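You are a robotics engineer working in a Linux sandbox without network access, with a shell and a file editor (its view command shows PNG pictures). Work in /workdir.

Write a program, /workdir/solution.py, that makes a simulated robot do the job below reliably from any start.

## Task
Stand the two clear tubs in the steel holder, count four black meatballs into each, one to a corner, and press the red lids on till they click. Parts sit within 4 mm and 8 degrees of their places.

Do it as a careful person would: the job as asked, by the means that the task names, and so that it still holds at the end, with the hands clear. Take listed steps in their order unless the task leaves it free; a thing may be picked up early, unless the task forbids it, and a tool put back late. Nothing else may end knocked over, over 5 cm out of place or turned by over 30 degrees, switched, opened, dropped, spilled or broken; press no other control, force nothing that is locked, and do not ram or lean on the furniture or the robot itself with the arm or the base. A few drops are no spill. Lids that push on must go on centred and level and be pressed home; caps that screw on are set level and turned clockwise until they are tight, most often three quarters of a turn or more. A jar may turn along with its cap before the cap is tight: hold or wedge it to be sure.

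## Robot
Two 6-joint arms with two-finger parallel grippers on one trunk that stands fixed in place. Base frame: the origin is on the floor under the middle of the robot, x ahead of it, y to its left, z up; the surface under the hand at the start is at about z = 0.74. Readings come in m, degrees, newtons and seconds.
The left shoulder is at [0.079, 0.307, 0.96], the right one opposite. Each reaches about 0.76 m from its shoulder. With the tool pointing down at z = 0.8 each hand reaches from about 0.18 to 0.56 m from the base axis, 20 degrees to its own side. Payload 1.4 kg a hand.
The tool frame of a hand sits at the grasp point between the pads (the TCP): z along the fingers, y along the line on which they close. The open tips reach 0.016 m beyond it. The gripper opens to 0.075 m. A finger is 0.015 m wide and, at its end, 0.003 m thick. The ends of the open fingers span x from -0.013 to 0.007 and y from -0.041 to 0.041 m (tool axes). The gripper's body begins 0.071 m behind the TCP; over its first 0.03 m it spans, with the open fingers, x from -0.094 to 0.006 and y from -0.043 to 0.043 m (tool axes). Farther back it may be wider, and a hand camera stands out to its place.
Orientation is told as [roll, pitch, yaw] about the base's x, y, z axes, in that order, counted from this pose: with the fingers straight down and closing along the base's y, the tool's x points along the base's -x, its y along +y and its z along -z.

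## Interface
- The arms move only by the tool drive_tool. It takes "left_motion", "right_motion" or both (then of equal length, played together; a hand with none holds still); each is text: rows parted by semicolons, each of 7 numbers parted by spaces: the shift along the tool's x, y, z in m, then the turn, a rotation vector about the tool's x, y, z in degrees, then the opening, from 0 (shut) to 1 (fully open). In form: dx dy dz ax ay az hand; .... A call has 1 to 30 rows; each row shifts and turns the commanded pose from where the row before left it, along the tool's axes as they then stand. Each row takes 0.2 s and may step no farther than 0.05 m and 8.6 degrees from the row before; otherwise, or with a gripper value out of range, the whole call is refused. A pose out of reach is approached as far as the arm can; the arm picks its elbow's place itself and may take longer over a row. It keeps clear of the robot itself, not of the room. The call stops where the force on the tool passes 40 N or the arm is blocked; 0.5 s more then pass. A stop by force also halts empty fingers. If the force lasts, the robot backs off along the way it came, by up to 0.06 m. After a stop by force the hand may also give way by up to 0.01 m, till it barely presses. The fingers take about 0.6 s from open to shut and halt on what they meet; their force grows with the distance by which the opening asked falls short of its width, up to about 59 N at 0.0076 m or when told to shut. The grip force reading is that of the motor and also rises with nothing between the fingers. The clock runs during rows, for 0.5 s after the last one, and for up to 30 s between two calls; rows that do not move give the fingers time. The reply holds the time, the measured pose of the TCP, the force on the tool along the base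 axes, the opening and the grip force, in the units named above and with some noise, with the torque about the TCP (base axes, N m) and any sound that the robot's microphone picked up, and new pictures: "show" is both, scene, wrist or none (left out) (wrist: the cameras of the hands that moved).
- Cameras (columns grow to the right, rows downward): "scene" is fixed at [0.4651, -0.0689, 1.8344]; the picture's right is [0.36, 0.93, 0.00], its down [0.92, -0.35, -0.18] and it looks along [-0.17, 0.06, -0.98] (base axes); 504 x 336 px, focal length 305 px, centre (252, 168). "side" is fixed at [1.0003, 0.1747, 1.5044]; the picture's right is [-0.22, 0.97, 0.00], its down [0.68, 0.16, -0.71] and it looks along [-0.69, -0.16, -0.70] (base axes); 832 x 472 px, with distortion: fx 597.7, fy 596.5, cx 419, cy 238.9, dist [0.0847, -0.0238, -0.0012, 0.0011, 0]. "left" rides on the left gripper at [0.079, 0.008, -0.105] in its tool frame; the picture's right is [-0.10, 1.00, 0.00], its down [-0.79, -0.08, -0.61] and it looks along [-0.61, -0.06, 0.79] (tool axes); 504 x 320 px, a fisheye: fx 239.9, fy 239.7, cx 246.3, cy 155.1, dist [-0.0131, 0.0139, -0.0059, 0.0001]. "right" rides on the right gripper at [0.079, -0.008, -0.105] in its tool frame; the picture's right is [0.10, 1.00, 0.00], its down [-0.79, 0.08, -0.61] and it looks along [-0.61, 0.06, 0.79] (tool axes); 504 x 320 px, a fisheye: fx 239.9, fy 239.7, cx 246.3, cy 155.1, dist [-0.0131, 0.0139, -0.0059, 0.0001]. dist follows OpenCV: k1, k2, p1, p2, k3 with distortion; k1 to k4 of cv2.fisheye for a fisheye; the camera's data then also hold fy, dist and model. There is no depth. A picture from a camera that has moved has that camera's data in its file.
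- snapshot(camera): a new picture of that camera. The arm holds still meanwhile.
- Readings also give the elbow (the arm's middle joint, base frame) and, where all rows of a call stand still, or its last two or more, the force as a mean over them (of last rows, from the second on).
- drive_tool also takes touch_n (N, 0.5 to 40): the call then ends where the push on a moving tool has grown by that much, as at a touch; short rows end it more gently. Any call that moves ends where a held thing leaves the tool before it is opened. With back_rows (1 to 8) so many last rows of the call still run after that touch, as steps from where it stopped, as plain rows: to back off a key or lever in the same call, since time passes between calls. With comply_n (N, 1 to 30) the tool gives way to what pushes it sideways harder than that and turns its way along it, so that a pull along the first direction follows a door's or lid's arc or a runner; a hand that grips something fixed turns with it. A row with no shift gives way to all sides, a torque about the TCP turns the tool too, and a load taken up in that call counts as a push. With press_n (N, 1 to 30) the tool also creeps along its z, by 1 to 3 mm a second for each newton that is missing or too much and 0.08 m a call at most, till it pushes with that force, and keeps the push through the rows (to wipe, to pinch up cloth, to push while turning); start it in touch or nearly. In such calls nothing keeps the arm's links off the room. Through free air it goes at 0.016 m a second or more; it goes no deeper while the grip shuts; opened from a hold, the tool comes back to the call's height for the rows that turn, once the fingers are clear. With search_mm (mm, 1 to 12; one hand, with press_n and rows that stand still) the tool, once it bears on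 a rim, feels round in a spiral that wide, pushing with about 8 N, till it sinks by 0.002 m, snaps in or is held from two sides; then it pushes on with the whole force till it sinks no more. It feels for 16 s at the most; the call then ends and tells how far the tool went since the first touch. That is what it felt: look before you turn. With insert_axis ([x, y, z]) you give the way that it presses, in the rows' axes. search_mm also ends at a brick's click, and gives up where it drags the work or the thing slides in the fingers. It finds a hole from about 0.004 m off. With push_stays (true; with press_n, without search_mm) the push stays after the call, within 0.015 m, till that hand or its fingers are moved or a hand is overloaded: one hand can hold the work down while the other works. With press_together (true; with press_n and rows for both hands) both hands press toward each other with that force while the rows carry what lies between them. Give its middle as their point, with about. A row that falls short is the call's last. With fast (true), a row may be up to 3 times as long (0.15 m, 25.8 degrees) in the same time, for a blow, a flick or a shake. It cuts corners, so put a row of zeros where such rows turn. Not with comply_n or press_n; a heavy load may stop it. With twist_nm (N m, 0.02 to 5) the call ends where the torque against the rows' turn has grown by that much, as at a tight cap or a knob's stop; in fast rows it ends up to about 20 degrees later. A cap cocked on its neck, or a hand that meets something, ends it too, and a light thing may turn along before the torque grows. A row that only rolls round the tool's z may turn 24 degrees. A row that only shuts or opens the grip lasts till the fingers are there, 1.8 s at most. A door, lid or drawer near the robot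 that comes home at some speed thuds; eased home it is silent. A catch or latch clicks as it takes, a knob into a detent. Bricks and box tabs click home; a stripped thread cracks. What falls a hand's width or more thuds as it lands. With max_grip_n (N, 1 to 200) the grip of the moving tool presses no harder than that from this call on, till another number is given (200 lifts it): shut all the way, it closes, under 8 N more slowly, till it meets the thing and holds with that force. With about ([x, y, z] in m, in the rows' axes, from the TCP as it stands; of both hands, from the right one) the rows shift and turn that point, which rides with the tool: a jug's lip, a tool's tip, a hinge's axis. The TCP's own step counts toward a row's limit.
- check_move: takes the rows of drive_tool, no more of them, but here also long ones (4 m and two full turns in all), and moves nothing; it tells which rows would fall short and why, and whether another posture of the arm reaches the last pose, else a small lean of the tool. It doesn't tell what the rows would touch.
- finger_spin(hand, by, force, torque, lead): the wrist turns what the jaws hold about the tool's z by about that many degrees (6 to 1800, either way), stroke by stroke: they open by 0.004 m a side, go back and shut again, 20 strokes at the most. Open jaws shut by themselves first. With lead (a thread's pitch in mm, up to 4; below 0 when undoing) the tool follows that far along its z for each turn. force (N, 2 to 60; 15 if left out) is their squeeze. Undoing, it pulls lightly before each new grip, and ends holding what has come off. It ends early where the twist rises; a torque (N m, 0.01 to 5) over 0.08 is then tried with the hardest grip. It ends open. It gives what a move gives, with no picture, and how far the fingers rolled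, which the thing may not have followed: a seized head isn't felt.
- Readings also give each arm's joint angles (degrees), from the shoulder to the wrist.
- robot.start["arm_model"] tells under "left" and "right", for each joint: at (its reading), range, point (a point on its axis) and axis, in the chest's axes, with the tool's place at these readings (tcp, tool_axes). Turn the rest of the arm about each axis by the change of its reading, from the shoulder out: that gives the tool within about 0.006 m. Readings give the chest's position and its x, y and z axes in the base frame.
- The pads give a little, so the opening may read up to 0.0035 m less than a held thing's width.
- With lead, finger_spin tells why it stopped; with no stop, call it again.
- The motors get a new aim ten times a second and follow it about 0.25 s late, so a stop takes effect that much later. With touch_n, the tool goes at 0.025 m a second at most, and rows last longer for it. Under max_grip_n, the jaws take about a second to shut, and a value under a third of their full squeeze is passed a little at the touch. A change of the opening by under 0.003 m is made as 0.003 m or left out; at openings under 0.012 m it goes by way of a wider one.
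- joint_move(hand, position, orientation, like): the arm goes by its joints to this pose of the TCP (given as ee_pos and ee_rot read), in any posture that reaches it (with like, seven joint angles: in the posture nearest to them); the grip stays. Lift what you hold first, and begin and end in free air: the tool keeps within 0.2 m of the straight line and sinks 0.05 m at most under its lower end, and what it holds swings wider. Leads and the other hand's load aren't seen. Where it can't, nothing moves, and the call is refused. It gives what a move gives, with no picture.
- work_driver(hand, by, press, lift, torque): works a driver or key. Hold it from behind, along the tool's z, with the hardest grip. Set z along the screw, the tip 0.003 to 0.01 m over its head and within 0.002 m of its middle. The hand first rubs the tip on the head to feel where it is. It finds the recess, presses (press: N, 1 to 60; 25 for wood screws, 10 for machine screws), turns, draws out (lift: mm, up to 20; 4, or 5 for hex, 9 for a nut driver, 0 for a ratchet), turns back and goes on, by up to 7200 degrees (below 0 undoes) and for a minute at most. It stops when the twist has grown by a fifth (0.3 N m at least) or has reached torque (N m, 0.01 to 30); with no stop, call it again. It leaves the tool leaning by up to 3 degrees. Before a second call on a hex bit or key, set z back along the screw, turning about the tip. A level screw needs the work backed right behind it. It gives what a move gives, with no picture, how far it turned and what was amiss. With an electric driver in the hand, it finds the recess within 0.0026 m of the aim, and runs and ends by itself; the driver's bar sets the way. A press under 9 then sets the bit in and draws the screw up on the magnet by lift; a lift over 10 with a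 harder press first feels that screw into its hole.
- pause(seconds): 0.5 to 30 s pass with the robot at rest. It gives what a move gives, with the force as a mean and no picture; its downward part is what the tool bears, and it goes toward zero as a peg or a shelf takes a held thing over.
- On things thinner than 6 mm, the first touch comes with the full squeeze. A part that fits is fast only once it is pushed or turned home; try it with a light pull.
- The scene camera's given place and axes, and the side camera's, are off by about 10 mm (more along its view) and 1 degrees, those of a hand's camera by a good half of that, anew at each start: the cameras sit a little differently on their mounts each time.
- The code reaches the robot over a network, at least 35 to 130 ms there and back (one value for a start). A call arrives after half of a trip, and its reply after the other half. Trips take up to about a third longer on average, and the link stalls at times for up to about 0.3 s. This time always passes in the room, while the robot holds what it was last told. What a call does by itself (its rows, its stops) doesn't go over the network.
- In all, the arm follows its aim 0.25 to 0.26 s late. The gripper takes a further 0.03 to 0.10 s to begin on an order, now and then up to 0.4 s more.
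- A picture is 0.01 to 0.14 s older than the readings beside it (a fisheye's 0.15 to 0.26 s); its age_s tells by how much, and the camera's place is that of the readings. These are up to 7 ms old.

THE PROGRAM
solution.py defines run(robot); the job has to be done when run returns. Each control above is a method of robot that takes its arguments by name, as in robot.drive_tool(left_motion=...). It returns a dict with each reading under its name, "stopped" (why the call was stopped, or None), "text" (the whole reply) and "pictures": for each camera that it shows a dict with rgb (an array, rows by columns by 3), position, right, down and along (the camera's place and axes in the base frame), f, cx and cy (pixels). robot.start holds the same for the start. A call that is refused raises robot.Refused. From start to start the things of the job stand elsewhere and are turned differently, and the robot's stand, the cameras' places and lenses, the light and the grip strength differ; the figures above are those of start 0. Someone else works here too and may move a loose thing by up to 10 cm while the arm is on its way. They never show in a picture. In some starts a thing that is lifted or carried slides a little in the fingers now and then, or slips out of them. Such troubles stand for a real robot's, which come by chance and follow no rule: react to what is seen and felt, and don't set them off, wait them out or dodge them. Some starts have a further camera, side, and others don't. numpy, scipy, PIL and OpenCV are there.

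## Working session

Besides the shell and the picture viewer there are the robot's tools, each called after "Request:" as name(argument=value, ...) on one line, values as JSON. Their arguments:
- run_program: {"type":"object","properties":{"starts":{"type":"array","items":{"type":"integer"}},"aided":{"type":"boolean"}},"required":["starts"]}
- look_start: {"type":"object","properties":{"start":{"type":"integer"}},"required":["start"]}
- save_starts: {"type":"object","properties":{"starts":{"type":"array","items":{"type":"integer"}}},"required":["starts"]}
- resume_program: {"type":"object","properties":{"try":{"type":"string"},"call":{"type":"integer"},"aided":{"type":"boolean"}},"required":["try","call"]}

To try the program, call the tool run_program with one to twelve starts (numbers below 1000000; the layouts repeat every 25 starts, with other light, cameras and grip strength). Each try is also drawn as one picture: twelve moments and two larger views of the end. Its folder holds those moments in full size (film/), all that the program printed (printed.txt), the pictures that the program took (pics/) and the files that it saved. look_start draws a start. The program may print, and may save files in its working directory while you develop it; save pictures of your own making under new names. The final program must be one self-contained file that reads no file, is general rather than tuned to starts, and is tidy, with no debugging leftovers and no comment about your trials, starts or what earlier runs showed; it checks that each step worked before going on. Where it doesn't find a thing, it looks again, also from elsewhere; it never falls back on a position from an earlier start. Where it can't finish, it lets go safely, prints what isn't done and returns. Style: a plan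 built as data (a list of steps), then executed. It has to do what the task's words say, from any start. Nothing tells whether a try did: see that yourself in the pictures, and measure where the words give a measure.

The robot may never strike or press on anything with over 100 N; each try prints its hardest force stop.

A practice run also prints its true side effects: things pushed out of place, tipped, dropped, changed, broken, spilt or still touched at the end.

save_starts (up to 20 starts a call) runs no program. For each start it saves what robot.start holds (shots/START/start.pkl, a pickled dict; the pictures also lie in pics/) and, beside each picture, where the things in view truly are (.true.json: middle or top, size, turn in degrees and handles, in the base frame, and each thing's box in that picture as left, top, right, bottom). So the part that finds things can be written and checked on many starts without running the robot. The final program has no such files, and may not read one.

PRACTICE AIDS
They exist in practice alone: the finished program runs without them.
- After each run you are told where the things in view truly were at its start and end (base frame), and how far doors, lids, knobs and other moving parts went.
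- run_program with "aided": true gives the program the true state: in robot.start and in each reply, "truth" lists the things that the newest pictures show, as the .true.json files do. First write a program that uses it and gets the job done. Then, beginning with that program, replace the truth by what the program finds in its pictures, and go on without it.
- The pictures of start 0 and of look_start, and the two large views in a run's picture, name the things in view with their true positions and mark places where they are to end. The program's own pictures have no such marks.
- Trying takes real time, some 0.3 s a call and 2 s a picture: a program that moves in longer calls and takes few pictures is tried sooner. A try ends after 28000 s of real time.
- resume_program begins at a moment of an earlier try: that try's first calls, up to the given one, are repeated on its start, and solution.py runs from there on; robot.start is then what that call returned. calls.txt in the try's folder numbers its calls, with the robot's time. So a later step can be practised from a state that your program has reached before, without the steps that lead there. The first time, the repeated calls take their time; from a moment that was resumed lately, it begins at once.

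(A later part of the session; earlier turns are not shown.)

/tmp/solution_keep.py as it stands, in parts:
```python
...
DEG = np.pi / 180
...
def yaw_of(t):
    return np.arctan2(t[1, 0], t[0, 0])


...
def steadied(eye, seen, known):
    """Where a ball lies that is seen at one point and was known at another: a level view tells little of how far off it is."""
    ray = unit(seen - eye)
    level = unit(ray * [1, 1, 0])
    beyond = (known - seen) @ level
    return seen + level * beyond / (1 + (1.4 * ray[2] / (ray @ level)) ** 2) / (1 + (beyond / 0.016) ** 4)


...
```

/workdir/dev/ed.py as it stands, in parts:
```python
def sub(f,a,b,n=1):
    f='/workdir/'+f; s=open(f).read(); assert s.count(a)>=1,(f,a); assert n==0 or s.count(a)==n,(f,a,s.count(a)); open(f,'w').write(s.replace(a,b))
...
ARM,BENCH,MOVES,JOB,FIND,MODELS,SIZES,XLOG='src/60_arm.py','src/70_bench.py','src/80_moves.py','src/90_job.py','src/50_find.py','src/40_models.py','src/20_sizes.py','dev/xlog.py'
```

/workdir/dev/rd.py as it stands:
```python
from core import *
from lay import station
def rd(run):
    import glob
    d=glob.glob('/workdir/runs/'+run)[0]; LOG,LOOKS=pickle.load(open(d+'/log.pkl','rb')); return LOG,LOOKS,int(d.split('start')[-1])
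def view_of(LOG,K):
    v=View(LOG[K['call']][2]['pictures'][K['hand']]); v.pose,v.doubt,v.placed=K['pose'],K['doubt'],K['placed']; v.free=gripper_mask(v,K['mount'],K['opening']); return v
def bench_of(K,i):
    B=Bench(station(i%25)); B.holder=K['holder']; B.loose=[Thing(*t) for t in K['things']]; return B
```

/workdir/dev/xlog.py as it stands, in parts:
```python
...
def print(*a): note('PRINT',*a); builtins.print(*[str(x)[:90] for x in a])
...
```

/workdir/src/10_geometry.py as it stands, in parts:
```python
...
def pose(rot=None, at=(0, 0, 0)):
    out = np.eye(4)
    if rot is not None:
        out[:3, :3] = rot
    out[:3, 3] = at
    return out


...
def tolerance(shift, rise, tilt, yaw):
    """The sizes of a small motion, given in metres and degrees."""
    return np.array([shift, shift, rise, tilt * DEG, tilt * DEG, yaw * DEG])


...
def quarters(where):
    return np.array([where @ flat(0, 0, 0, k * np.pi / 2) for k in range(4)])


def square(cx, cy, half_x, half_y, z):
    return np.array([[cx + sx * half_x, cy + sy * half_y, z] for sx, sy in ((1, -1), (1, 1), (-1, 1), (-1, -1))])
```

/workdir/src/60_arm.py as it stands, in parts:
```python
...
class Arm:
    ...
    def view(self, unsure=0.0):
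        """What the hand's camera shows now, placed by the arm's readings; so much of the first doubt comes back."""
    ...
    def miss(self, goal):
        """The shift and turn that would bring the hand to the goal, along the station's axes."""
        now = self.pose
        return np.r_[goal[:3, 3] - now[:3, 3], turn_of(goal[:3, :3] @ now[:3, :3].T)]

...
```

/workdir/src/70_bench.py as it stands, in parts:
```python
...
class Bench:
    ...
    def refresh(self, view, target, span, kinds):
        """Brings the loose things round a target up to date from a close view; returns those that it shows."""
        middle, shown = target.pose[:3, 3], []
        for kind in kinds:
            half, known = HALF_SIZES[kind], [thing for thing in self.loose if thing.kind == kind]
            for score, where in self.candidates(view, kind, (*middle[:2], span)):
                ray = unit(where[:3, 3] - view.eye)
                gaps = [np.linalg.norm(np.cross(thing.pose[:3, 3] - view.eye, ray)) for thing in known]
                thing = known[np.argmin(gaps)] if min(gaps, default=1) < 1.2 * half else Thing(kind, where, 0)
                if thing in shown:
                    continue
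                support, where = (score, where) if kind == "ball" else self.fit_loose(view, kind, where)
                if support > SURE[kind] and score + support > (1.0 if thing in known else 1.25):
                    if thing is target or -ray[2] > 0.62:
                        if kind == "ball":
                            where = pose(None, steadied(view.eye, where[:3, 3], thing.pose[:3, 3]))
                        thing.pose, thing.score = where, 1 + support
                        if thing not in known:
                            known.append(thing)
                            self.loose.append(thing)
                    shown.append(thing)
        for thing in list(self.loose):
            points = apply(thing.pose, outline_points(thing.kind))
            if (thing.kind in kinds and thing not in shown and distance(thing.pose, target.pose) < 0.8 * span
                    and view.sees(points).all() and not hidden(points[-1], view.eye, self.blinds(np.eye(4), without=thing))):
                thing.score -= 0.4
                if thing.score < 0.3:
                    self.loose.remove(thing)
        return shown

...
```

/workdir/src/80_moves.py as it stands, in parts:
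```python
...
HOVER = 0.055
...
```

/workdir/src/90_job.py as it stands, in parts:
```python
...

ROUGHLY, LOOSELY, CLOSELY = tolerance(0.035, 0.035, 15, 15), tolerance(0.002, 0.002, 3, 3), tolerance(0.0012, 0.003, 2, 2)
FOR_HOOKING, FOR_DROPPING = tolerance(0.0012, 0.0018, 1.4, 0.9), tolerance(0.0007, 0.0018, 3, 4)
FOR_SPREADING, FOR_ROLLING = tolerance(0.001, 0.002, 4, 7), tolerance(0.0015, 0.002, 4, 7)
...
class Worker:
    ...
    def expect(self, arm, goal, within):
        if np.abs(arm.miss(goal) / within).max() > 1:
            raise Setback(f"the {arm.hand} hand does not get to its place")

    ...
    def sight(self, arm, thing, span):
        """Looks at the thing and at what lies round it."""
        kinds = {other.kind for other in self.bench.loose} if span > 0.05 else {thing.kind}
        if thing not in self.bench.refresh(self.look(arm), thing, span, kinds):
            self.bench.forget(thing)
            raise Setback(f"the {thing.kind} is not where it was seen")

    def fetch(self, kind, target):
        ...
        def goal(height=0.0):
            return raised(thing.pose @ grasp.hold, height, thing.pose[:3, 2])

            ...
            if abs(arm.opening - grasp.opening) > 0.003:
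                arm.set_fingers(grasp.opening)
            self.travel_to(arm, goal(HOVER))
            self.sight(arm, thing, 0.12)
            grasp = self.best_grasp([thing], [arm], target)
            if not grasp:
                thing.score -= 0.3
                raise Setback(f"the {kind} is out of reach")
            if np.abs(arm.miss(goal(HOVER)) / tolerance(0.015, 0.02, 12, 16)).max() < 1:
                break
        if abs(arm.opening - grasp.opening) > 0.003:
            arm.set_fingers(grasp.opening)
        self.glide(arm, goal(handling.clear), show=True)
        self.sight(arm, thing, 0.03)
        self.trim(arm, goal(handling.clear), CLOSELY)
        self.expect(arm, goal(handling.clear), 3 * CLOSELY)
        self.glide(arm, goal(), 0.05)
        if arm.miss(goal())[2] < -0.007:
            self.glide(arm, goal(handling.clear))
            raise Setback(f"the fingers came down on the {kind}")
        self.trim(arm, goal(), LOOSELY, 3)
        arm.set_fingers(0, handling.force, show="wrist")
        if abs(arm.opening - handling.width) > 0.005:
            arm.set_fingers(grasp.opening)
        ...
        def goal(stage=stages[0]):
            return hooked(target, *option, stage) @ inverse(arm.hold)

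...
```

```bash
cd /workdir/dev; cat > /tmp/a.py <<'E'
import sys; sys.path.insert(0,'/workdir/dev')
from rd import *
np.set_printoptions(precision=1,suppress=True,linewidth=220)
LOG,LOOKS,i=rd('026_start712')
for K in LOOKS:
    if 230<=K['call']<=258:
        print(K['call'],[(np.round(t[1][:2,3]*1e3),round(yaw_of(t[1])/DEG,1)) for t in K['things'] if t[0]=='lid'])
E
python /tmp/a.py; cd ..; cat src/30_view.py src/40_models.py
```

```text
231 [(array([163., -82.]), np.float64(0.0)), (array([-50.,   8.]), np.float64(90.4))]
232 [(array([163., -82.]), np.float64(0.0)), (array([-50.,   8.]), np.float64(90.4))]
233 [(array([163., -82.]), np.float64(-0.3)), (array([-50.,   8.]), np.float64(90.4))]
239 [(array([163., -83.]), np.float64(89.5)), (array([-50.,   8.]), np.float64(90.4))]
240 [(array([163., -83.]), np.float64(-0.2)), (array([-50.,   8.]), np.float64(90.4))]
246 [(array([163., -83.]), np.float64(89.5)), (array([-50.,   8.]), np.float64(90.4))]
247 [(array([164., -83.]), np.float64(-0.2)), (array([-50.,   8.]), np.float64(90.4))]
253 [(array([163., -83.]), np.float64(89.6)), (array([-50.,   8.]), np.float64(90.4))]
254 [(array([163., -83.]), np.float64(-0.3)), (array([-50.,   8.]), np.float64(90.4))]
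258 [(array([-50.,   8.]), np.float64(90.4))]
# ---------------------------------------------------------------- pictures

class View:
    """One picture: its lens, the image channels that the fits use, and where the camera is believed to be."""

    def __init__(self, picture):
        self.focal = np.array([picture["f"], picture.get("fy", picture["f"])], float)
        self.centre = np.array([picture["cx"], picture["cy"]], float) - 0.5
        self.dist = np.array(picture.get("dist", np.zeros(5)), float)
        self.fisheye = picture.get("model") == "fisheye"
        self.told = pose(proper([picture["right"], picture["down"], picture["along"]]), picture["position"])
        self.pose = self.told
        self.doubt = spread(0.012, 0.02, 1.3, 1.3)
        rgb = np.asarray(picture["rgb"], np.float32)
        grey = rgb[(rgb.min(2) > 0.6 * rgb.max(2)) & (rgb.min(2) > 40) & (rgb.max(2) < 245)]
        cast = np.median(grey / grey.mean(1, keepdims=True), 0) if len(grey) else np.ones(3, np.float32)
        self.rgb = rgb / cast
        logs = np.log(self.rgb + 16)
        self.light, self.value = self.rgb.mean(2), self.rgb.max(2)
        self.red = self.rgb[..., 0] - self.rgb[..., 1:].mean(2)
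        self.tint = (logs[..., 0] + logs[..., 1]) / 2 - logs[..., 2]
        height, width = self.light.shape
        self.grid = np.stack(np.meshgrid(np.arange(width), np.arange(height)), -1).astype(float)
        self.lens = np.ones((height, width), np.float32)
        if self.fisheye:
            rim = cv2.blur(self.value, (3, 3)) < 9
            rim &= np.linalg.norm(self.grid - self.centre, axis=-1) > 0.9 * self.focal[0]
            self.lens[ndimage.binary_dilation(rim, iterations=5)] = 0
        self.free = self.lens

    @property
    def eye(self):
        return self.pose[:3, 3]

    def pixels(self, points):
        """Pixels of points given in the camera's frame."""
        xy, z, k = points[..., :2], points[..., 2:], self.dist
        if self.fisheye:
            radius = np.linalg.norm(xy, axis=-1, keepdims=True) + 1e-12
            angle = np.arctan2(radius, z)
            a2 = np.minimum(angle, 1.4) ** 2
            plane = xy / radius * angle * (1 + a2 * (k[0] + a2 * (k[1] + a2 * (k[2] + a2 * k[3]))))
        else:
            plane = xy / np.maximum(z, 1e-3)
            r2 = np.minimum((plane ** 2).sum(-1, keepdims=True), 1.5)
            slant = plane @ k[[3, 2]]
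            plane = plane * (1 + r2 * (k[0] + r2 * (k[1] + r2 * k[4])) + 2 * slant[..., None]) + r2 * k[[3, 2]]
        return plane * self.focal + self.centre

    def project(self, points):
        return self.pixels(apply(inverse(self.pose), points))

    def rays(self, pixels):
        """Unit rays through pixels, in the camera's frame."""
        def undistorted(uv):
            plane = (uv - self.centre) / self.focal
            if not self.fisheye:
                return unit(np.concatenate([plane, np.ones_like(plane[..., :1])], -1))
            angle = np.linalg.norm(plane, axis=-1, keepdims=True)
            return np.concatenate([unit(plane) * np.sin(angle), np.cos(angle)], -1)

        guess = pixels = np.asarray(pixels, float)
        for _ in range(4):
            guess = guess + pixels - self.pixels(undistorted(guess))
        return undistorted(guess)

    def on_plane(self, pixels, z):
        rays = self.rays(pixels) @ self.pose[:3, :3].T
        return self.eye + rays * (z - self.eye[2]) / np.minimum(rays[..., 2:], -1e-3)

    @staticmethod
    def sample(image, pixels):
        rows = np.asarray(pixels, np.float32).reshape(-1, 2)
        padded = np.zeros((-(-len(rows) // 256) * 256, 2), np.float32)
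        padded[:len(rows)] = np.clip(rows, -9, 9999)
        got = cv2.remap(image, padded.reshape(-1, 256, 2), None, cv2.INTER_LINEAR)
        return got.reshape(len(padded), -1)[:len(rows)].reshape(np.shape(pixels)[:-1] + image.shape[2:])

    def sees(self, points):
        return self.sample(self.free, self.project(points)) > 0.99


# ---------------------------------------------------------------- fitting edge models to a picture

# An edge runs from a to b. Its cue names how it shows; inside is a point on the side where the cue is high.
Edge = namedtuple("Edge", "a b cue inside weight", defaults=(None, 1.0))
Fit = namedtuple("Fit", "pose doubt info pull support count score")

# cue: image channel, profile, sign (0: either way round), the contrast that counts as half sure
CUES = {"step": ("light", "slope", 0, 0.10), "red": ("red", "slope", 1, 0.15), "dark": ("value", "slope", -1, 0.15),
        "tint": ("tint", "slope", 1, 0.02), "dim": ("light", "slope", 0, 0.04), "line": ("light", "ridge", 1, 0.03),
        "rib": ("tint", "ridge", 1, 0.008)}
PROFILE_STEP = 0.5


def ring(corners, cue, inside=None, weight=1.0):
    return [Edge(a, b, cue, inside, weight) for a, b in zip(corners, np.roll(corners, -1, 0))]


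def box_outline(low, high, eye, cue, weight=1.0):
    """The edges that make the silhouette of a box seen from eye."""
    ends, middle, edges = np.array([low, high], float), (np.array(low) + high) / 2, []
    facing = np.array([eye < ends[0], eye > ends[1]])
    for axis, i, j in itertools.product(range(3), (0, 1), (0, 1)):
        u, v = (axis + 1) % 3, (axis + 2) % 3
        if facing[i, u] != facing[j, v]:
            line = ends.copy()
            line[:, u], line[:, v] = ends[i, u], ends[j, v]
            edges.append(Edge(line[0], line[1], cue, middle, weight))
    return edges


def hidden(points, eye, boxes):
    """Which points lie behind any of the boxes (frame, low, high), seen from eye."""
    out = np.zeros(points.shape[:-1], bool)
    for frame, low, high in boxes:
        back = inverse(frame)
        start = apply(back, points)
        way = apply(back, eye) - start + 1e-12
        near, far = (np.add(low, 2e-4) - start) / way, (np.subtract(high, 2e-4) - start) / way
        leave = np.maximum(near, far).min(-1)
        out |= (np.minimum(near, far).max(-1) < leave) & (leave > 0)
    return out


def cut_up(view, edges, seen, boxes, mask):
    """Cuts edges into pieces of some 14 pixels; returns the clear pieces' points and the edge of each."""
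    pieces, owners = [], []
    for index, edge in enumerate(edges):
        line = view.pixels(apply(seen, np.linspace(edge.a, edge.b, 3)))
        length = min(np.linalg.norm(np.diff(line, axis=0), axis=1).sum(), 420)
        if length > 7:
            count = max(1, round(length / 14))
            along = np.linspace(2 / length, 1 - 2 / length, 7 * count).reshape(count, 7, 1)
            pieces.append(edge.a + along * (np.array(edge.b) - edge.a))
            owners += [index] * count
    if not pieces:
        return np.zeros((0, 7, 3)), np.zeros(0, int)
    pieces = np.concatenate(pieces)
    clear = view.sample(mask, view.pixels(apply(seen, pieces))) > 0.99
    clear &= ~hidden(pieces, inverse(seen)[:3, 3], boxes)
    keep = clear.all(1)
    return pieces[keep], np.array(owners)[keep]


def edge_peaks(view, edges, pieces, owners, seen, doubt, mask):
    """For each piece: how a small motion shifts it across itself, and where and how strongly its cue shows nearby."""
    uv = view.pixels(apply(seen, pieces))
    middle = pieces[:, 3]
    normal = unit(uv[:, -1] - uv[:, 0]) @ np.array([[0, 1.0], [-1, 0]])
    inside = np.array([p if edges[o].inside is None else edges[o].inside for p, o in zip(middle, owners)])
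    towards = view.pixels(apply(seen, middle + 0.05 * (inside - middle))) - uv[:, 3]
    normal *= np.where((towards * normal).sum(1) < 0, -1, 1)[:, None]
    motions = np.concatenate([np.broadcast_to(np.eye(3), (len(middle), 3, 3)), np.cross(np.eye(3), middle[:, None])], 1)
    moved = view.pixels(apply(seen, middle[:, None] + 1e-5 * motions)) - uv[:, 3:4]
    slope = (moved * normal[:, None]).sum(-1) / 1e-5
    reach = np.clip(3 * np.sqrt(np.einsum("ni,ij,nj->n", slope, doubt, slope)), 0, 28) + 2.5
    offsets = np.arange(-np.ceil(reach.max()) - 3, np.ceil(reach.max()) + 3.1, PROFILE_STEP)
    spots = uv[:, :, None] + offsets[:, None] * normal[:, None, None]
    usable = ndimage.minimum_filter1d(view.sample(mask, spots).min(1), 7, axis=1) > 0.5
    usable &= np.abs(offsets) <= reach[:, None]
    response = np.zeros(usable.shape)
    cues = np.array([edges[o].cue for o in owners])
    for cue in set(cues):
        channel, profile, sign, half = CUES[cue]
        across = view.sample(getattr(view, channel), spots[cues == cue]).mean(1)
        if profile == "slope":
            found = 6.5 * ndimage.gaussian_filter1d(across, 1.5 if channel in ("light", "value") else 2.0, axis=1, order=1)
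        else:
            found = ndimage.gaussian_filter1d(across, 1.2, axis=1) - ndimage.gaussian_filter1d(across, 5.0, axis=1)
        if channel != "tint":
            found /= ndimage.uniform_filter1d(view.sample(view.light, spots[cues == cue, 3]), 15, axis=1) + 25
        response[cues == cue] = (found * sign if sign else np.abs(found)) / half
    left, mid, right = response[:, :-2], response[:, 1:-1], response[:, 2:]
    height = np.where((mid > left) & (mid >= right) & usable[:, 1:-1], np.maximum(mid, 0), 0)
    where = offsets[1:-1] + PROFILE_STEP * (left - right) / np.minimum(2 * (left - 2 * mid + right), -1e-9)
    best = np.argsort(-height, axis=1)[:, :5]
    height, where = np.take_along_axis(height, best, 1), np.take_along_axis(where, best, 1)
    strength = height ** 2 / (1 + height ** 2) * (0.4 + 0.6 * height / (height[:, :1] + 1e-9))
    return slope, np.where(height > 0, where, 0), strength


def best_motion(slope, where, strength, weight, doubt, home, tries):
    """The likeliest small motion, by annealed soft matching from many starting points drawn from the prior."""
    prior = np.linalg.inv(doubt)
    motion = home + np.random.default_rng(0).standard_normal((tries, 6)) @ np.linalg.cholesky(doubt).T
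    motion[0] = 0
    outer = (slope[:, :, None] * slope[:, None]).reshape(-1, 36)
    for blur in (4.0, 3.0, 2.2, 1.6, 1.2, 0.9, 0.7, 0.7, 0.7)[0 if tries > 1 else 4:]:
        match = 12 * strength * np.exp(-0.5 * ((where - (motion @ slope.T)[..., None]) / blur) ** 2)
        total = match.sum(-1)
        share = match / (1 + total[..., None]) * weight[:, None] / blur ** 2
        info, pull = (share.sum(-1) @ outer).reshape(-1, 6, 6), (share * where).sum(-1) @ slope
        score = np.log1p(total) @ weight - 0.5 * np.einsum("si,ij,sj->s", motion - home, prior, motion - home)
        motion = np.linalg.solve(info + prior, (pull + prior @ home)[..., None])[..., 0]
    best = score.argmax()
    support = np.average(total[best] / (1 + total[best]), weights=weight)
    return motion[best], info[best], pull[best], support, score[best]


def fit_edges(view, model, seen, doubt, boxes=(), mask=None, tries=60):
    """Fits a rigid model to a picture.

    model(eye) lists its edges, seen is its guessed pose in the camera's frame and doubt the covariance of that
    guess, in the model's axes. The result's info and pull are what the picture alone says of a motion from the guess.
    """
    mask = view.free if mask is None else mask
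    now, window, fit = seen, doubt, Fit(seen, doubt, np.zeros((6, 6)), np.zeros(6), 0.0, 0, 0.0)
    for starts in (tries, tries // 4 + 1, 1):
        edges = model(inverse(now)[:3, 3])
        pieces, owners = cut_up(view, edges, now, boxes, mask)
        if len(pieces) < 3:
            break
        weight = np.array([edges[o].weight for o in owners])
        peaks = edge_peaks(view, edges, pieces, owners, now, window, mask)
        gone = six_of(inverse(seen) @ now)
        motion, info, pull, support, score = best_motion(*peaks, weight, doubt, -gone, starts)
        now = now @ nudge(motion)
        after = np.linalg.inv(np.linalg.inv(doubt) + info)
        window = after * 4 + window / 8
        fit = Fit(now, after, info, pull + info @ gone, support, len(pieces), score)
    return fit


# ---------------------------------------------------------------- what the things look like

def on_finger(points, side, opening):
    return (points + [0, opening / 2, 0]) * [1, side, 1]


def gripper_edges(hand, opening):
    """The dark outline of the fingers. The rack sits on the finger at the robot's own side."""
    edges, outer = [], 1 if hand == "left" else -1
    for side in (1, -1):
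        front, back = on_finger(FINGER_FRONT, side, opening), on_finger(FINGER_BACK, side, opening)
        inside = on_finger(np.array([-0.01, 0.008, -0.04]), side, opening)
        end = back[0] + (0.7 if side == outer else 1.0) * (back[1] - back[0])
        edges += [Edge(a, b, "dark", inside) for a, b in ((front[0], front[1]), (front[1], front[2]), (back[0], end))]
    if opening > 0.06:
        rack = on_finger(RACK, outer, opening)
        edges.append(Edge(rack[0], rack[1], "dark", rack[0] - 0.01 * UP))
    return edges


def cover(view, mask, points, margin=2):
    """Clears the convex outline of points (camera frame) in mask."""
    hull = cv2.convexHull(np.clip(view.pixels(points), -2000, 2000).round().astype(np.int32))
    cv2.fillConvexPoly(mask, hull, 0)
    cv2.polylines(mask, [hull], True, 0, 2 * margin + 1)


def gripper_mask(view, mount, opening):
    mask, seen = view.lens.copy(), inverse(mount)
    for side in (1, -1):
        front = on_finger(FINGER_FRONT, side, opening)
        back = on_finger(FINGER_BACK[0] + np.outer([0, 0.5, 1.3], FINGER_BACK[1] - FINGER_BACK[0]), side, opening)
        cover(view, mask, apply(seen, np.r_[front[:2], back[:2]]))
        cover(view, mask, apply(seen, np.r_[front[1:], back[1:]]))
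    half = max(0.045, opening / 2 + 0.026)
    body = itertools.product((-0.094, 0.009), np.linspace(-half, half, 9), (-0.063, -0.1, -0.2))
    cover(view, mask, apply(seen, list(body)))
    return mask


def hand_spheres(opening, camera):
    """Spheres (x, y, z, radius) in tool axes that enclose the fingers, the gripper's body and its camera."""
    spheres = []
    for z in (0.0148, 0.011, 0.006, 0.0, -0.008, -0.018, -0.03, -0.042, -0.054):
        radius = np.interp(-z, -FINGER_FRONT[:, 2], FINGER_FRONT[:, 1]) / 2
        front, back = FINGER_FRONT[0, 0] - radius, np.interp(-z, -FINGER_BACK[:, 2], FINGER_BACK[:, 0]) + radius
        for x, side in itertools.product(np.linspace(front, back, int((front - back) / 0.014) + 3), (1, -1)):
            spheres.append((x, side * (opening / 2 + radius), z, radius))
    body = itertools.product(np.linspace(-0.079, -0.005, 4), np.linspace(-0.031, 0.031, 4))
    spheres += [(x, y, -0.082, 0.02) for x, y in body] + [(-0.045, 0, z, 0.042) for z in (-0.125, -0.165)]
    stalk = np.linspace([-0.005, 0, -0.145], camera + [0, 0, -0.015], 5)
    return spheres + [(*point, 0.012) for point in stalk] + [(*(camera + [0.005, 0, -0.007]), 0.023)]


def slab(place, bottom, top, frame=np.eye(4)):
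    x, y, half_x, half_y = place
    return frame, np.array([x - half_x, y - half_y, bottom]), np.array([x + half_x, y + half_y, top])


def fence(place, thickness, top, frame=np.eye(4)):
    """The four walls just inside a rectangle, as boxes."""
    x, y, half_x, half_y = place
    half = thickness / 2
    return [slab(wall, 0, top, frame) for side in (1, -1)
            for wall in ((x + side * (half_x - half), y, half, half_y), (x, y + side * (half_y - half), half_x, half))]


def holder_boxes(frame=np.eye(4)):
    boxes = [slab(PLATE, 0, PLATE_TOP, frame)]
    for x, y in POCKETS:
        boxes += fence((x, y, POCKET_OUTER, POCKET_OUTER), POCKET_OUTER - POCKET_INNER, POCKET_RIM, frame)
    return boxes


def walls(place, bottom, top, eye, outward=1):
    """Top and bottom edges of those of a rectangle's four walls whose face is turned to the eye."""
    edges = []
    for high, low in zip(ring(square(*place, top), "step"), ring(square(*place, bottom), "step", weight=0.6)):
        if outward * np.cross(unit(high.b - high.a), UP) @ unit(eye - high.a) > 0.08:
            edges += [high, low]
    return edges


def moved(edges, frame):
    return [e._replace(a=apply(frame, e.a), b=apply(frame, e.b), inside=None if e.inside is None else apply(frame, e.inside))
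            for e in edges]


def holder_edges(eye):
    edges = ring(square(*LABEL, PLATE_TOP), "red", np.array([*LABEL[:2], PLATE_TOP]), 2.0)
    edges += ring(square(*PLATE, PLATE_TOP), "step") + walls(PLATE, 0, PLATE_TOP, eye)[1::2]
    for (x, y), (half, outward) in itertools.product(POCKETS, ((POCKET_OUTER, 1), (POCKET_INNER, -1))):
        edges += walls((x, y, half, half), PLATE_TOP, POCKET_RIM, eye, outward)
    return edges


def station_edges(eye, holder=np.eye(4)):
    edges = moved(holder_edges(apply(inverse(holder), eye)), holder)
    for edge in ring(square(*TRAY, TRAY_RIM), "line", weight=0.5):
        corner = 0.018 * unit(edge.b - edge.a)
        edges.append(edge._replace(a=edge.a + corner, b=edge.b - corner))
    board = ring(square(*BOARD, 0), "step") + walls(BOARD, -BOARD_THICKNESS, 0, eye)[1::2]
    return edges + [edge._replace(weight=0.4) for edge in board]


def tub_edges(eye):
    """Each wall shows as a yellowish band between its top and bottom edge, the ribs as lines."""
    edges, inner = [], TUB_HALF - TUB_WALL
    for quarter in range(4):
        side = flat(0, 0, 0, quarter * np.pi / 2)
        middle = np.array([TUB_HALF, 0, TUB_HEIGHT / 2])
        facing = unit(apply(inverse(side), eye) - middle)[0]
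        lines = ((TUB_HALF, 0), (inner, TUB_HEIGHT)) if facing > 0 else ((TUB_HALF, TUB_HEIGHT), (inner, 0.001))
        for x, z in lines if abs(facing) > 0.1 else ():
            a, b = np.array([x, -x, z]), np.array([x, x, z])
            edges += moved([Edge(a, b, "tint", middle), Edge(a, b, "dim", None, 0.5)], side)
        if abs(facing) <= 0.1:
            edges += moved([Edge(middle + [0, -0.03, 0], middle + [0, 0.03, 0], "rib")], side)
        if quarter < 2:
            edges += moved([Edge(np.array([-0.03, 0, TUB_RIB]), np.array([0.03, 0, TUB_RIB]), "rib")], side)
    outline = box_outline([-TUB_HALF, -TUB_HALF, 0], [TUB_HALF, TUB_HALF, TUB_HEIGHT], eye, "tint")
    return edges + [edge for edge in outline if edge.a[2] != edge.b[2]]


def lid_edges(eye):
    return box_outline([-LID_HALF, -LID_HALF, 0], [LID_HALF, LID_HALF, LID_PLATE], eye, "red")


EDGES = {"tub": tub_edges, "lid": lid_edges}
```

```bash
cd /workdir; cat src/50_find.py; cat dev/mk dev/ed.py dev/lint.py
```

```text
# ---------------------------------------------------------------- finding things in a picture

def red_mask(view, level=0.35):
    return (view.red > level * view.light) & (view.red > 14) & (view.free > 0)


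def label_ends(view, z):
    """The pixels at both ends of each red patch that has about the shape of the holder's label at height z."""
    patches, count = ndimage.label(ndimage.binary_closing(red_mask(view, 0.15), np.ones((3, 3))))
    found = []
    for index in np.flatnonzero(np.bincount(patches.ravel())[1:] > 25) + 1:
        spots = view.on_plane(view.grid[patches == index], z)
        corners = cv2.boxPoints(cv2.minAreaRect(spots[:, :2].astype(np.float32)))
        sides = np.linalg.norm(corners - np.roll(corners, -1, 0), axis=1)
        corners = np.roll(corners, -sides[:2].argmin(), 0)
        if 0.7 < sides.max() / (2 * LABEL[2]) < 1.35 and 0.35 < sides.min() / (2 * LABEL[3]) < 1.9:
            found.append(view.project([[*corners[:2].mean(0), z], [*corners[2:].mean(0), z]]))
    return found


def pin_to_label(view, seen, doubt, ends):
    """The holder's pose in the camera's frame, its doubt and the surprise, once the label's ends lie at these pixels."""
    points = np.array([[LABEL[0] + side * LABEL[2], LABEL[1], PLATE_TOP] for side in (1, -1)])
    motion = np.zeros(6)
    for _ in range(4):
        uv = [view.pixels(apply(seen @ nudge(motion + 1e-5 * d), points)).ravel() for d in np.eye(7, 6, -1)]
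        slope = (np.array(uv[1:]) - uv[0]).T / 1e-5
        gain = doubt @ slope.T @ np.linalg.inv(slope @ doubt @ slope.T + 2.5 ** 2 * np.eye(4))
        motion = gain @ (ends.ravel() - uv[0] + slope @ motion)
    return seen @ nudge(motion), doubt - gain @ slope @ doubt, motion @ np.linalg.solve(doubt, motion)


def mount_doubt(view):
    """The doubt of a fixed camera's pose as it is told, as that of a small motion of the base frame."""
    about = carry_over(view.pose)
    return about @ spread(0.008, 0.02, 1.1, 1.1) @ about.T


def doubt_at(view, where):
    """The doubt of the view's pose, as that of a small motion of a thing that it shows."""
    back = carry_over(inverse(where))
    return back @ view.doubt @ back.T


def find_holder(view, level, model):
    """The pose of the holder, standing at this level, and the fit of the model round it; None where it isn't seen."""
    found = []
    for ends in label_ends(view, level + PLATE_TOP):
        for pair in (ends, ends[::-1]):
            first, second = view.on_plane(pair, level + PLATE_TOP)
            guess = flat(*(first + second)[:2] / 2, level, np.arctan2(*(first - second)[1::-1])) @ flat(0, -LABEL[1], 0)
            doubt = doubt_at(view, guess) + spread(0.008, 0.001, 0.1, 5)
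            seen, doubt, _ = pin_to_label(view, inverse(view.pose) @ guess, doubt, pair)
            fit = fit_edges(view, model, seen, doubt, holder_boxes(), tries=150)
            if fit.count > 15 and fit.support > 0.55:
                found.append((flat(*view.on_plane(view.pixels(fit.pose[:3, 3]), level), yaw_of(view.pose @ fit.pose)), fit))
    return max(found, key=lambda pair: pair[1].score, default=None)


def outside(place, points):
    """How far points lie outside a rectangle; below 0 inside."""
    over = np.abs(np.asarray(points)[..., :2] - place[:2]) - place[2:]
    return np.linalg.norm(np.maximum(over, 0), axis=-1) + np.minimum(over.max(-1), 0)


def ground(points, holder, overhang=0.006):
    """The height of what lies under these points: holder, tray, board or table."""
    level = np.where(outside(TRAY, points) < 0, TRAY_FLOOR, 0.0)
    level = np.where(outside(PLATE, apply(inverse(holder), points)) < overhang, PLATE_TOP, level)
    return np.where(outside(BOARD, points) < overhang, level, -BOARD_THICKNESS)


def askew(seat):
    """(pose, doubt) of each way in which a tub may hang in a pocket with one side on the rim."""
    rise = POCKET_RIM - PLATE_TOP
    tip, doubt = turn([0, -rise / (2 * TUB_HALF), 0]), np.diag((tolerance(0.001, 0.0005, 0.7, 1.2) * [2, 1, 1, 1, 1, 1]) ** 2)
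    return [(side @ pose(tip, (shift, 0, rise / 2)), doubt) for side in quarters(seat) for shift in (0.004, 0.009)]


def resting(where, half, holder):
    """(pose, doubt) of each way in which a square thing may lie at about this place.

    It lies level, or askew on the holder or the tray, or tipped over the board's edge.
    """
    middle, out = where[:3, 3], outside(BOARD, where[:3, 3])
    level, doubt = flat(*middle[:2], ground(middle, holder, 0.015), yaw_of(where)), spread(0.005, 0.0007, 0.5, 4)
    ways, corners = [(level, doubt)], apply(level, square(0, 0, half, half, 0))
    if min(outside(PLATE, apply(inverse(holder), corners)).min(), outside(TRAY, corners).min()) < -0.003:
        ways.append((flat(*middle[:2], 0.013, yaw_of(where)), spread(0.006, 0.005, 8, 5)))
    if not -0.012 < out < 1.5 * half:
        return ways
    axis = (np.abs(middle[:2] - BOARD[:2]) - BOARD[2:]).argmax()
    outward = np.eye(3)[axis] * np.sign(middle[axis] - BOARD[axis])
    edge = np.r_[middle[:2], 0] - out * outward
    beyond = ((corners - edge) @ outward).max()
    tip = turn(np.cross(UP, outward) * np.arcsin(BOARD_THICKNESS / max(beyond, 0.025)))
    return ways + [(pose(tip, edge - tip @ edge) @ flat(*middle[:2], 0, yaw_of(where)), doubt)]


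def field(region, step, yaw=0.0, z=0.0):
    """A square grid of points over a region (x, y, half size); the first index runs along its own x."""
    ticks = np.arange(-region[2], region[2], step)
    return apply(flat(*region[:2], z, yaw), np.stack(np.meshgrid(ticks, ticks, [0], indexing="ij"), -1)[:, :, 0])


def peaks(score, least):
    return np.argwhere((score == ndimage.maximum_filter(score, 5)) & (score > least))


def distance(first, second):
    return np.linalg.norm(first[:2, 3] - second[:2, 3])


def thin_out(found, apart):
    """The best of (score, pose) pairs, no two of them nearer than apart."""
    kept = []
    for score, where in sorted(found, key=lambda pair: -pair[0])[:400]:
        if all(distance(where, other) > apart for _, other in kept):
            kept.append((score, where))
    return kept


def across(ways):
    """Two unit vectors square to each of these directions."""
    first = unit(np.cross(ways, [0.6, 0.8, 0.01]))
    return first, np.cross(unit(ways), first)


def ball_spokes(view, centres, count):
    """For a ball at each of these points: its middle in the picture, and the ways from there to its outline."""
    local = apply(inverse(view.pose), centres)
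    middle = view.pixels(local)[..., None, :]
    first, second = (view.pixels(local + BALL_RADIUS * way)[..., None, :] - middle for way in across(local))
    angles = np.arange(count)[:, None] * 2 * np.pi / count
    return middle, np.cos(angles) * first + np.sin(angles) * second


def ball_score(view, centres):
    """How well a dark, olive disc of a ball's size shows at each of these points, up to 1."""
    middle, spokes = ball_spokes(view, centres, 14)
    channels = cv2.GaussianBlur(np.dstack([np.log(view.value + 8), view.tint, view.red / (view.light + 15)]), (0, 0), 0.6)
    core, inner, outer = (view.sample(channels, middle + share * spokes) for share in (0.4, 0.72, 1.27))
    clear = view.sample(view.free, middle + 1.27 * spokes) > 0.99
    contrast = np.tanh((outer[..., 0] - np.maximum(inner[..., 0], np.median(core[..., 0], -1)[..., None])) / 0.35)
    outline = (contrast * clear).sum(-1) / np.maximum(clear.sum(-1), 10)
    olive = np.median(np.concatenate([core[..., 1], inner[..., 1]], -1), -1)
    colour = 6 * np.clip(olive - np.median(outer[..., 1], -1), -0.01, 0.045) + 3 * np.clip(olive, -0.02, 0.03) - 0.36
    return outline + colour - 3 * np.maximum(np.median(core[..., 2], -1) - 0.1, 0)


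def circle_score(view, centres):
    """How much of a ball's outline shows as a crisp, round edge at each of these points. Unlike a disc, shadows have none."""
    middle, spokes = ball_spokes(view, centres, 28)
    slopes = np.dstack([ndimage.gaussian_filter(np.log(view.value + 8), 0.9, order=order) for order in ((0, 1), (1, 0))])
    out, crisp = unit(spokes), 0
    for share in (0.95, 1, 1.05):
        slope = view.sample(slopes, middle + share * spokes)
        outward, sideways = (slope * out).sum(-1), np.abs(slope[..., 0] * out[..., 1] - slope[..., 1] * out[..., 0])
        crisp = np.maximum(crisp, np.tanh((np.maximum(outward, -outward / 2) - 2 * sideways) / 0.05))
    clear = view.sample(view.free, middle + 1.1 * spokes) > 0.99
    return (crisp * clear).sum(-1) / np.maximum(clear.sum(-1), 20)


def near_ball(view, centres):
    """The score of a ball at each of these points in a close view."""
    return circle_score(view, centres) + 0.2 * ball_score(view, centres)


def best_ball(view, centre, within, score=ball_score):
    """The best score of a ball within so much of this centre, and where it is."""
    spots = field((*centre[:2], within + 1e-4), within / 6, z=centre[2]).reshape(-1, 3)
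    scores = score(view, spots)
    share = np.exp((scores - scores.max()) / 0.03)
    return scores.max(), pose(None, share @ spots / share.sum())


def trace_ball(view, centre, holder):
    """The score and pose of the loose ball whose outline a close view shows best round this centre."""
    spots = field((*centre[:2], 0.02), 0.0013).reshape(-1, 3)
    spots = spots[np.abs(outside(BOARD, spots) - 0.006) > 0.004]
    spots[:, 2] = ground(spots, holder) + BALL_REST
    return best_ball(view, spots[near_ball(view, spots).argmax()], 0.002, near_ball)


def steadied(eye, seen, known):
    """Where a ball lies that is seen at one point and was known at another: a level view tells little of how far off it is."""
    ray = unit(seen - eye)
    level = unit(ray * [1, 1, 0])
    beyond = (known - seen) @ level
    return seen + level * beyond / (1 + (1.4 * ray[2] / (ray @ level)) ** 2) / (1 + (beyond / 0.016) ** 4)


def slid_ball(view, centre, sideways):
    """Where a ball between the fingers has got to: it stays at this centre unless it shows clearly better nearby."""
    aside, up = np.meshgrid(np.linspace(-0.004, 0.004, 13), np.linspace(-0.012, 0.004, 17))
    spots = np.r_[[centre], centre + np.outer(aside, sideways) + np.outer(up, UP)]
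    unlikely = np.r_[0, 0.15 + 0.03 * ((aside / 0.002) ** 2 + (up / 0.005) ** 2).ravel()]
    return spots[(circle_score(view, spots) - unlikely).argmax()]


def apparent_ball(view, centre):
    """The score and seeming centre of a ball with this true one, as seen from a stretched arm that may hang low."""
    shifts = (field((0, 0, 0.0097), 0.0012)[:, :, None] + np.outer(np.arange(-0.01, 0.022, 0.0012), UP)).reshape(-1, 3)
    scores = circle_score(view, centre + shifts)
    shares = np.exp((scores - scores.max()) / 0.06 - 0.5 * np.sum((shifts / [0.0025, 0.0025, 0.008]) ** 2, axis=1))
    return scores[shares.argmax()], centre + shares @ shifts / shares.sum()


def tub_shift(view, seat, balls, boxes):
    """How far a tub stands off its seat. The cross of ribs on its floor tells, as light or dark lines between the balls."""
    offsets, shift = np.linspace(-0.005, 0.005, 41), np.zeros(3)
    strips = np.stack(np.meshgrid(offsets, np.linspace(-0.03, 0.03, 61), [TUB_RIB + 0.001]), -1)[:, :, 0]
    for axis, order in enumerate(([0, 1, 2], [1, 0, 2])):
        spots = apply(seat, strips[..., order])
        clear = view.sees(spots) & ~hidden(spots, view.eye, boxes)
        for ball in balls:
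            clear &= np.linalg.norm(np.cross(ball - view.eye, unit(spots - view.eye)), axis=-1) > BALL_RADIUS + 0.0015
        clear = ndimage.minimum_filter1d(clear, 13, axis=1, mode="constant")
        light = ndimage.gaussian_filter1d(np.log(view.sample(view.light, view.project(spots)) + 16), 1, axis=1)
        left, right = (ndimage.uniform_filter1d((light - np.roll(light, k, 1)) * clear, 3, axis=0) for k in (6, -6))
        ridge = np.tanh(np.minimum(np.abs(left), np.abs(right)) / 0.03) * (left * right > 0) * clear
        shares = (ridge.sum(0) / np.maximum(clear.sum(0), 8) + 0.02) ** 3 * np.exp(-(offsets / 0.0024) ** 4)
        shift[axis] = shares @ offsets / shares.sum()
    return shift


def find_balls(views, region, holder):
    """(score, pose) of what looks like a ball lying in the region."""
    spots, found = field(region, 0.003), []
    spots[..., 2] = ground(spots, holder) + BALL_REST
    for view in views:
        wanted = view.sees(spots) & (np.abs(outside(BOARD, spots) - 0.006) > 0.003)
        score = np.zeros(wanted.shape)
        score[wanted] = ball_score(view, spots[wanted]) if wanted.any() else 0
        steep = -unit(spots - view.eye)[..., 2]
        for i, j in peaks(score, 0.3):
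            best, where = best_ball(view, spots[i, j], 0.003)
            found.append((best - 0.5 * max(0.8 - steep[i, j], 0) * (len(views) > 1), where))
    return thin_out([pair for pair in found if pair[0] > 0.35], 0.005)


def tub_score(view, region, yaw, step):
    """How much each point of the turned field looks like the middle of an upright tub turned by yaw."""
    half, length, total = round(TUB_HALF / step), int(0.052 / step) | 1, 0
    plain = view.free * (cv2.dilate(red_mask(view, 0.25).astype(np.float32), np.ones((5, 5))) == 0)
    both = cv2.GaussianBlur(np.dstack([view.tint, np.log(view.light + 16)]), (0, 0), 0.7)
    levels = [view.project(field(region, step, yaw, z)) for z in (0.001, TUB_HEIGHT)]
    layers = [(view.sample(both, pixels), view.sample(plain, pixels) > 0.99) for pixels in levels]
    ways = unit(field(region, step, yaw) - view.eye) @ turn([0, 0, yaw])

    def lines(layer, axis, order, blur, usual, glare):
        """Faint steps or ridges across the axis, averaged along a wall's length."""
        image, clear = layer
        change = ndimage.gaussian_filter1d(image, blur, axis=axis, order=order) / usual
        change = np.tanh(change) / (1 + (change[..., 1:] / glare) ** 2) * ndimage.minimum_filter1d(clear, 5, axis=axis)[..., None]
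        return ndimage.uniform_filter1d(change, length, axis=1 - axis)

    for axis in (0, 1):
        slopes = [lines(layer, axis, 1, 0.8, [0.003, 0.006], 12) for layer in layers]
        for side in (1, -1):
            low, high = (np.roll(side * slope, -side * half, axis) for slope in slopes)
            far = np.tanh(np.roll(side * ways[..., axis], -side * half, axis) / 0.1)[..., None]
            outer, inner = np.where(far > 0, high, low), np.abs(far) * np.where(far > 0, low, high)
            total = total - outer[..., 0] + 0.6 * inner[..., 0] + 0.5 * np.abs(outer[..., 1]) + 0.3 * np.abs(inner[..., 1])
        rib = lines(layers[0], axis, 2, 1.0, [0.0015, 0.003], 18)
        total = total - rib[..., 0] + np.abs(rib[..., 1])
    return total / 8


def lid_score(view, region, yaw, step):
    """How much each point of the turned field looks like the middle of a lid turned by yaw."""
    pixels = view.project(field(region, step, yaw, LID_PLATE))
    red = view.sample(red_mask(view).astype(np.float32), pixels)
    free = view.sample(view.free, pixels)
    sizes = [int((2 * LID_HALF + more) / step) | 1 for more in (-0.004, 0.008, 0.022)]
    red_in, plain_in, plain_near, plain_far, free_near, free_far = (
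        cv2.boxFilter(image, -1, (sizes[k],) * 2, normalize=False) / sizes[0] ** 2
        for image, k in ((red, 0), (free - red, 0), (free - red, 1), (free - red, 2), (free, 1), (free, 2)))
    ringed = (plain_far - plain_near) / np.maximum(free_far - free_near, 0.2)
    return (0.7 * np.minimum(red_in / 0.6, 1) + 0.3 * red_in) * (0.4 + 0.6 * ringed) - 2 * plain_in


def find_squares(views, region, score, least, step=0.002):
    """(score, pose) of the places and turns at which the score, taken over the views, peaks."""
    found, wide = [], (*region[:2], region[2] + 0.05)
    for yaw in np.arange(0, 90, 6) * DEG:
        spots = field(wide, step, yaw)
        weights = [cv2.blur(view.sees(spots).astype(np.float32), (35, 35)) for view in views]
        total = sum(score(view, wide, yaw, step) * weight for view, weight in zip(views, weights))
        total = total / np.maximum(sum(weights), 0.5) * (np.linalg.norm(spots[..., :2] - region[:2], axis=-1) < region[2])
        found += [(total[i, j], flat(*spots[i, j], yaw)) for i, j in peaks(total, least)]
    return thin_out(found, 0.05)


def find(kind, views, region, holder):
    if kind == "ball":
        return find_balls(views, region, holder)
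    return find_squares(views, region, *((tub_score, 0.4) if kind == "tub" else (lid_score, 0.6)))


#!/bin/sh
cd /workdir; cat src/[0-9]*.py "$@" > solution.py; python dev/lint.py; python -c "import solution"
def sub(f,a,b,n=1):
    f='/workdir/'+f; s=open(f).read(); assert s.count(a)>=1,(f,a); assert n==0 or s.count(a)==n,(f,a,s.count(a)); open(f,'w').write(s.replace(a,b))
def between(f,a,b,new):
    f='/workdir/'+f; s=open(f).read(); i=s.index(a); j=s.index(b,i) if b else len(s); open(f,'w').write(s[:i]+new+s[j:])
ARM,BENCH,MOVES,JOB,FIND,MODELS,SIZES,XLOG='src/60_arm.py','src/70_bench.py','src/80_moves.py','src/90_job.py','src/50_find.py','src/40_models.py','src/20_sizes.py','dev/xlog.py'
import symtable,builtins,ast,sys,re
src=open('/workdir/solution.py').read(); top=symtable.symtable(src,'s','exec'); G={s.get_name() for s in top.get_symbols() if s.is_assigned() or s.is_imported() or s.is_namespace()}; used=set()
def walk(t):
    for s in t.get_symbols():
        n=s.get_name()
        if s.is_referenced() and (s.is_global() or t is top):
            used.add(n)
            if n not in G and not hasattr(builtins,n): print('undefined',n,t.get_name())
    for c in t.get_children(): walk(c)
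walk(top)
T=ast.parse(src); attrs={n.attr for n in ast.walk(T) if isinstance(n,ast.Attribute) and isinstance(n.ctx,ast.Load)}
if len(sys.argv)>1: print('unused',sorted(G-used),[f.name for c in T.body if isinstance(c,ast.ClassDef) for f in c.body if isinstance(f,ast.FunctionDef) and f.name not in attrs and f.name[0]!='_'])
```

```bash
cd /workdir/dev; cat > /tmp/e.py <<'E'
import sys; sys.path.insert(0,'/workdir/dev')
from ed import *
sub(BENCH,"""                            where = pose(None, steadied(view.eye, where[:3, 3], thing.pose[:3, 3]))
""","""                            where = pose(None, steadied(view.eye, where[:3, 3], thing.pose[:3, 3]))
                        else:
                            where = nearest_quarter(where, thing.pose)
""")
sub('src/10_geometry.py',"""def square(cx""",'''def nearest_quarter(where, known):
    """A square thing looks the same at each quarter turn: the one of them that is nearest to a known pose."""
    return max(quarters(where), key=lambda option: option[:3, 0] @ known[:3, 0])


def square(cx''')
sub(JOB,"""ROUGHLY, LOOSELY, CLOSELY = tolerance(0.035, 0.035, 15, 15), tolerance(0.002, 0.002, 3, 3), tolerance(0.0012, 0.003, 2, 2)
""","""ROUGHLY, NEARLY = tolerance(0.035, 0.035, 15, 15), tolerance(0.015, 0.02, 12, 16)
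LOOSELY, CLOSELY = tolerance(0.002, 0.002, 3, 3), tolerance(0.0012, 0.003, 2, 2)
""")
sub(JOB,"""arm.miss(goal(HOVER)) / tolerance(0.015, 0.02, 12, 16)).max()""","""arm.miss(goal(HOVER)) / NEARLY).max()""")
sub(JOB,"""        self.sight(arm, thing, 0.03)
""","""        self.sight(arm, thing, 0.03)
        self.expect(arm, goal(handling.clear), NEARLY)
""")
E
python /tmp/e.py; cd ..; grep -hE "trim [0-9]+ False" runs/02[3-6]*/notes.txt | awk '{print}' | head -60; cat runs/026_start700/notes.txt | grep -nB12 -A12 "PRINT" | cut -c1-260 | head -80
```

```text
[202]   trim 2 False [-4.9 -0.3  6.2  0.9  0.9 -0.7]
[88]   trim 3 False [-1.4  1.3 -5.6  0.3  0.4  0.2]
[95]   trim 2 False [-5.   0.4  4.   1.3  1.8  0.3]
[222]   trim 3 False [ 3.4 -2.3 -3.7 -0.2 -1.  -0.2]
[268]   trim 4 False [-1.5  0.2  0.2  0.   0.2  0.1]
[61]   trim 3 False [-5.2  2.4  4.6  1.3  1.2  1.3]
[227]   trim 4 False [-0.8 -1.7  1.  -0.4  0.2  0.8]
[343]   trim 4 False [-1.8  0.3  3.3  0.5  0.7  1.1]
[411]   trim 4 False [-0.2 -0.4  2.1 -0.7  0.1  0.2]
[470]   trim 7 False [-2.4  1.4  2.  -1.   0.4  0. ]
[86]   trim 6 False [ 0.1  0.2  2.  -0.2 -0.3  0.3]
[82]   trim 6 False [-0.1  0.   2.2 -0.4  0.4  2. ]
[90]   trim 6 False [ 0.3  0.2  2.1 -0.5  0.1  1.6]
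[142]   trim 3 False [ 0.9  1.2 -4.9 -0.6 -1.9 -0.1]
[236]   trim 3 False [-4.8  0.1 -0.  -3.5  0.9 40.7]
[243]   trim 3 False [-8.2 -3.2  1.  -4.4  1.8 40.9]
[250]   trim 3 False [-5.6 -3.9 -0.5 -4.   1.9 39.4]
[65]   trim 6 False [-0.1 -0.1  2.1 -0.2  0.1 -1.3]
318-[168] ===== put ball 4 into tub 2 cpu 74
319-[168] grasp right ball [-161, 98, 3] cost 10.9 open 43 lean 41 yaw -90
320-[169]   fingers 43.0 -> 43.3 0.1N
321-[169]   route z [ 91. 141. 142.  66.] ends [34.1 38.9] least 34 mid 55 soft 49
322-[170]   travel 1 [-156, 99, 67] [ 0.1 -0.5  1.1 -0.2  0.3 -0. ]
323-[170]   wide 0.56 sc 39 was 0.56 sc 37
324-[170] look r 0.56/55 local [ 1.4  0.5 -0.9 -0.1  0.2  0.1] 
325-[170]   shown ['ball 2.01 err [-1.5  1.2  1. ]']
326-[170] grasp right ball [-161, 98, 3] cost 9.2 open 43 lean 41 yaw -90
327-[171]   glide [-0.5  1.2 -0.1  0.1  0.1  0. ] F [ 1.3 -0.8 -0.3]
328-[171] look r 0.73/72 local [ 1.3  0.8 -1.3  0.   0.3  0.2] 
329-[171]   shown []
330:[171] PRINT put ball 4 into tub 2: the ball is not where it was seen
331-[171] ===== put ball 4 into tub 2 cpu 77
332-[171] no grasp 0
333-[171]   route z [ 37. 279. 267.] ends [ 26.6 163.3] least 27 mid 76 soft 35
334-[173]   travel 2 [446, 126, 269] [-0.1  0.3  0.2  0.3  0.1  0.2]
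335-[175] stock ['lid[187, 22]0.96', 'lid[163, -82]0.95', 'ball[-158, 97]0.72']
336-[175] grasp right ball [-158, 97, 3] cost 17.1 open 43 lean 41 yaw -90
337-[175] ROLL right [-158.2   96.7    3. ] way [ 0.5 -0.9  0. ] true [-159.7   96.7    2. ]
338-[176]   fingers 0.0 -> 0.0 16.5N
339-[176]   route z [269.  65.] ends [167.2  32.6] least 33 mid 59 soft 51
340-[178]   travel 2 [-152, 101, 64] [ 0.2 -0.1  0.3 -0.6  0.2  0.2]
341-[179]   glide [ 0.6 -1.7 -2.8 -0.  -0.1  0.1] F [ 1.9 -0.6  0.2]
342-[180]   trim 1 True [ 0.  -0.6  0.2  0.2 -0.2 -0.1]
```

```bash
cd /workdir; dev/mk dev/xlog.py; ls runs | wc -l; grep -nE "slipped|left the tool|leaves|thud|slid" runs/*/notes.txt runs/*/printed.txt | cut -c1-220 | head -50
```

```text
63
runs/012_start102/notes.txt:271:[134] PRINT put ball 4 into tub 2: the ball slipped out
runs/012_start102/notes.txt:294:[145] PRINT put ball 4 into tub 2: the ball slipped out
runs/012_start126/notes.txt:302:[163] PRINT put ball 4 into tub 2: the ball slipped out
runs/012_start126/notes.txt:325:[181] PRINT put ball 4 into tub 2: the ball slipped out
runs/012_start126/notes.txt:348:[195] PRINT put ball 4 into tub 2: the ball slipped out
runs/017_start313/notes.txt:461:[273] PRINT put ball 4 into tub 2: the ball slipped out
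runs/017_start313/notes.txt:484:[286] PRINT put ball 4 into tub 2: the ball slipped out
runs/017_start313/notes.txt:507:[300] PRINT put ball 4 into tub 2: the ball slipped out
runs/025_start613/notes.txt:34:[20]    >> stopped in row 8 (left hand): the held thing left the tool; the commanded pose is now the measured one ['stopped in row 8 (left hand): the held thing left the tool; the commanded
runs/025_start613/notes.txt:35:[21] PRINT stand tub 1 in the holder: the tub slipped out
runs/025_start615/notes.txt:385:[212]    >> stopped in row 2 (right hand): the held thing left the tool; the commanded pose is now the measured one ['stopped in row 2 (right hand): the held thing left the tool; the comma
runs/012_start102/printed.txt:1:put ball 4 into tub 2: the ball slipped out
runs/012_start102/printed.txt:2:put ball 4 into tub 2: the ball slipped out
runs/012_start126/printed.txt:1:put ball 4 into tub 2: the ball slipped out
runs/012_start126/printed.txt:2:put ball 4 into tub 2: the ball slipped out
runs/012_start126/printed.txt:3:put ball 4 into tub 2: the ball slipped out
runs/017_start313/printed.txt:5:put ball 4 into tub 2: the ball slipped out
runs/017_start313/printed.txt:6:put ball 4 into tub 2: the ball slipped out
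runs/017_start313/printed.txt:7:put ball 4 into tub 2: the ball slipped out
runs/025_start613/printed.txt:1:stand tub 1 in the holder: the tub slipped out
```

```bash
cd /workdir; ls runs | tr '\n' ' '; OMP_NUM_THREADS=1 timeout 500 python dev/smoke.py '008*' 70 | tail -5
```

```text
003_start6 004_start1 004_start16 004_start7 005_start16 006_start16 006_start7 007_start16 008_start16 010_start101 010_start113 011_start100 012_start102 012_start103 012_start126 012_start138 013_start102 014_start102 014_start103 014_start138 014_start204 014_start205 014_start209 015_start301 015_start306 015_start308 015_start310 015_start312 015_start324 016_start320 016_start333 016_start335 017_start307 017_start313 017_start321 018_start411 018_start423 019_start436 019_start438 019_start440 019_start448 021_start514 021_start517 021_start518 021_start519 021_start522 022_start601 022_start603 022_start608 022_start613 023_start613 024_start613 025_start611 025_start613 025_start615 025_start623 025_start633 026_start700 026_start702 026_start706 026_start709 026_start712 026_start716 stand tub 1 in the holder: the tub caught on the holder
stand tub 2 in the holder: the tub caught on the holder
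cut
```

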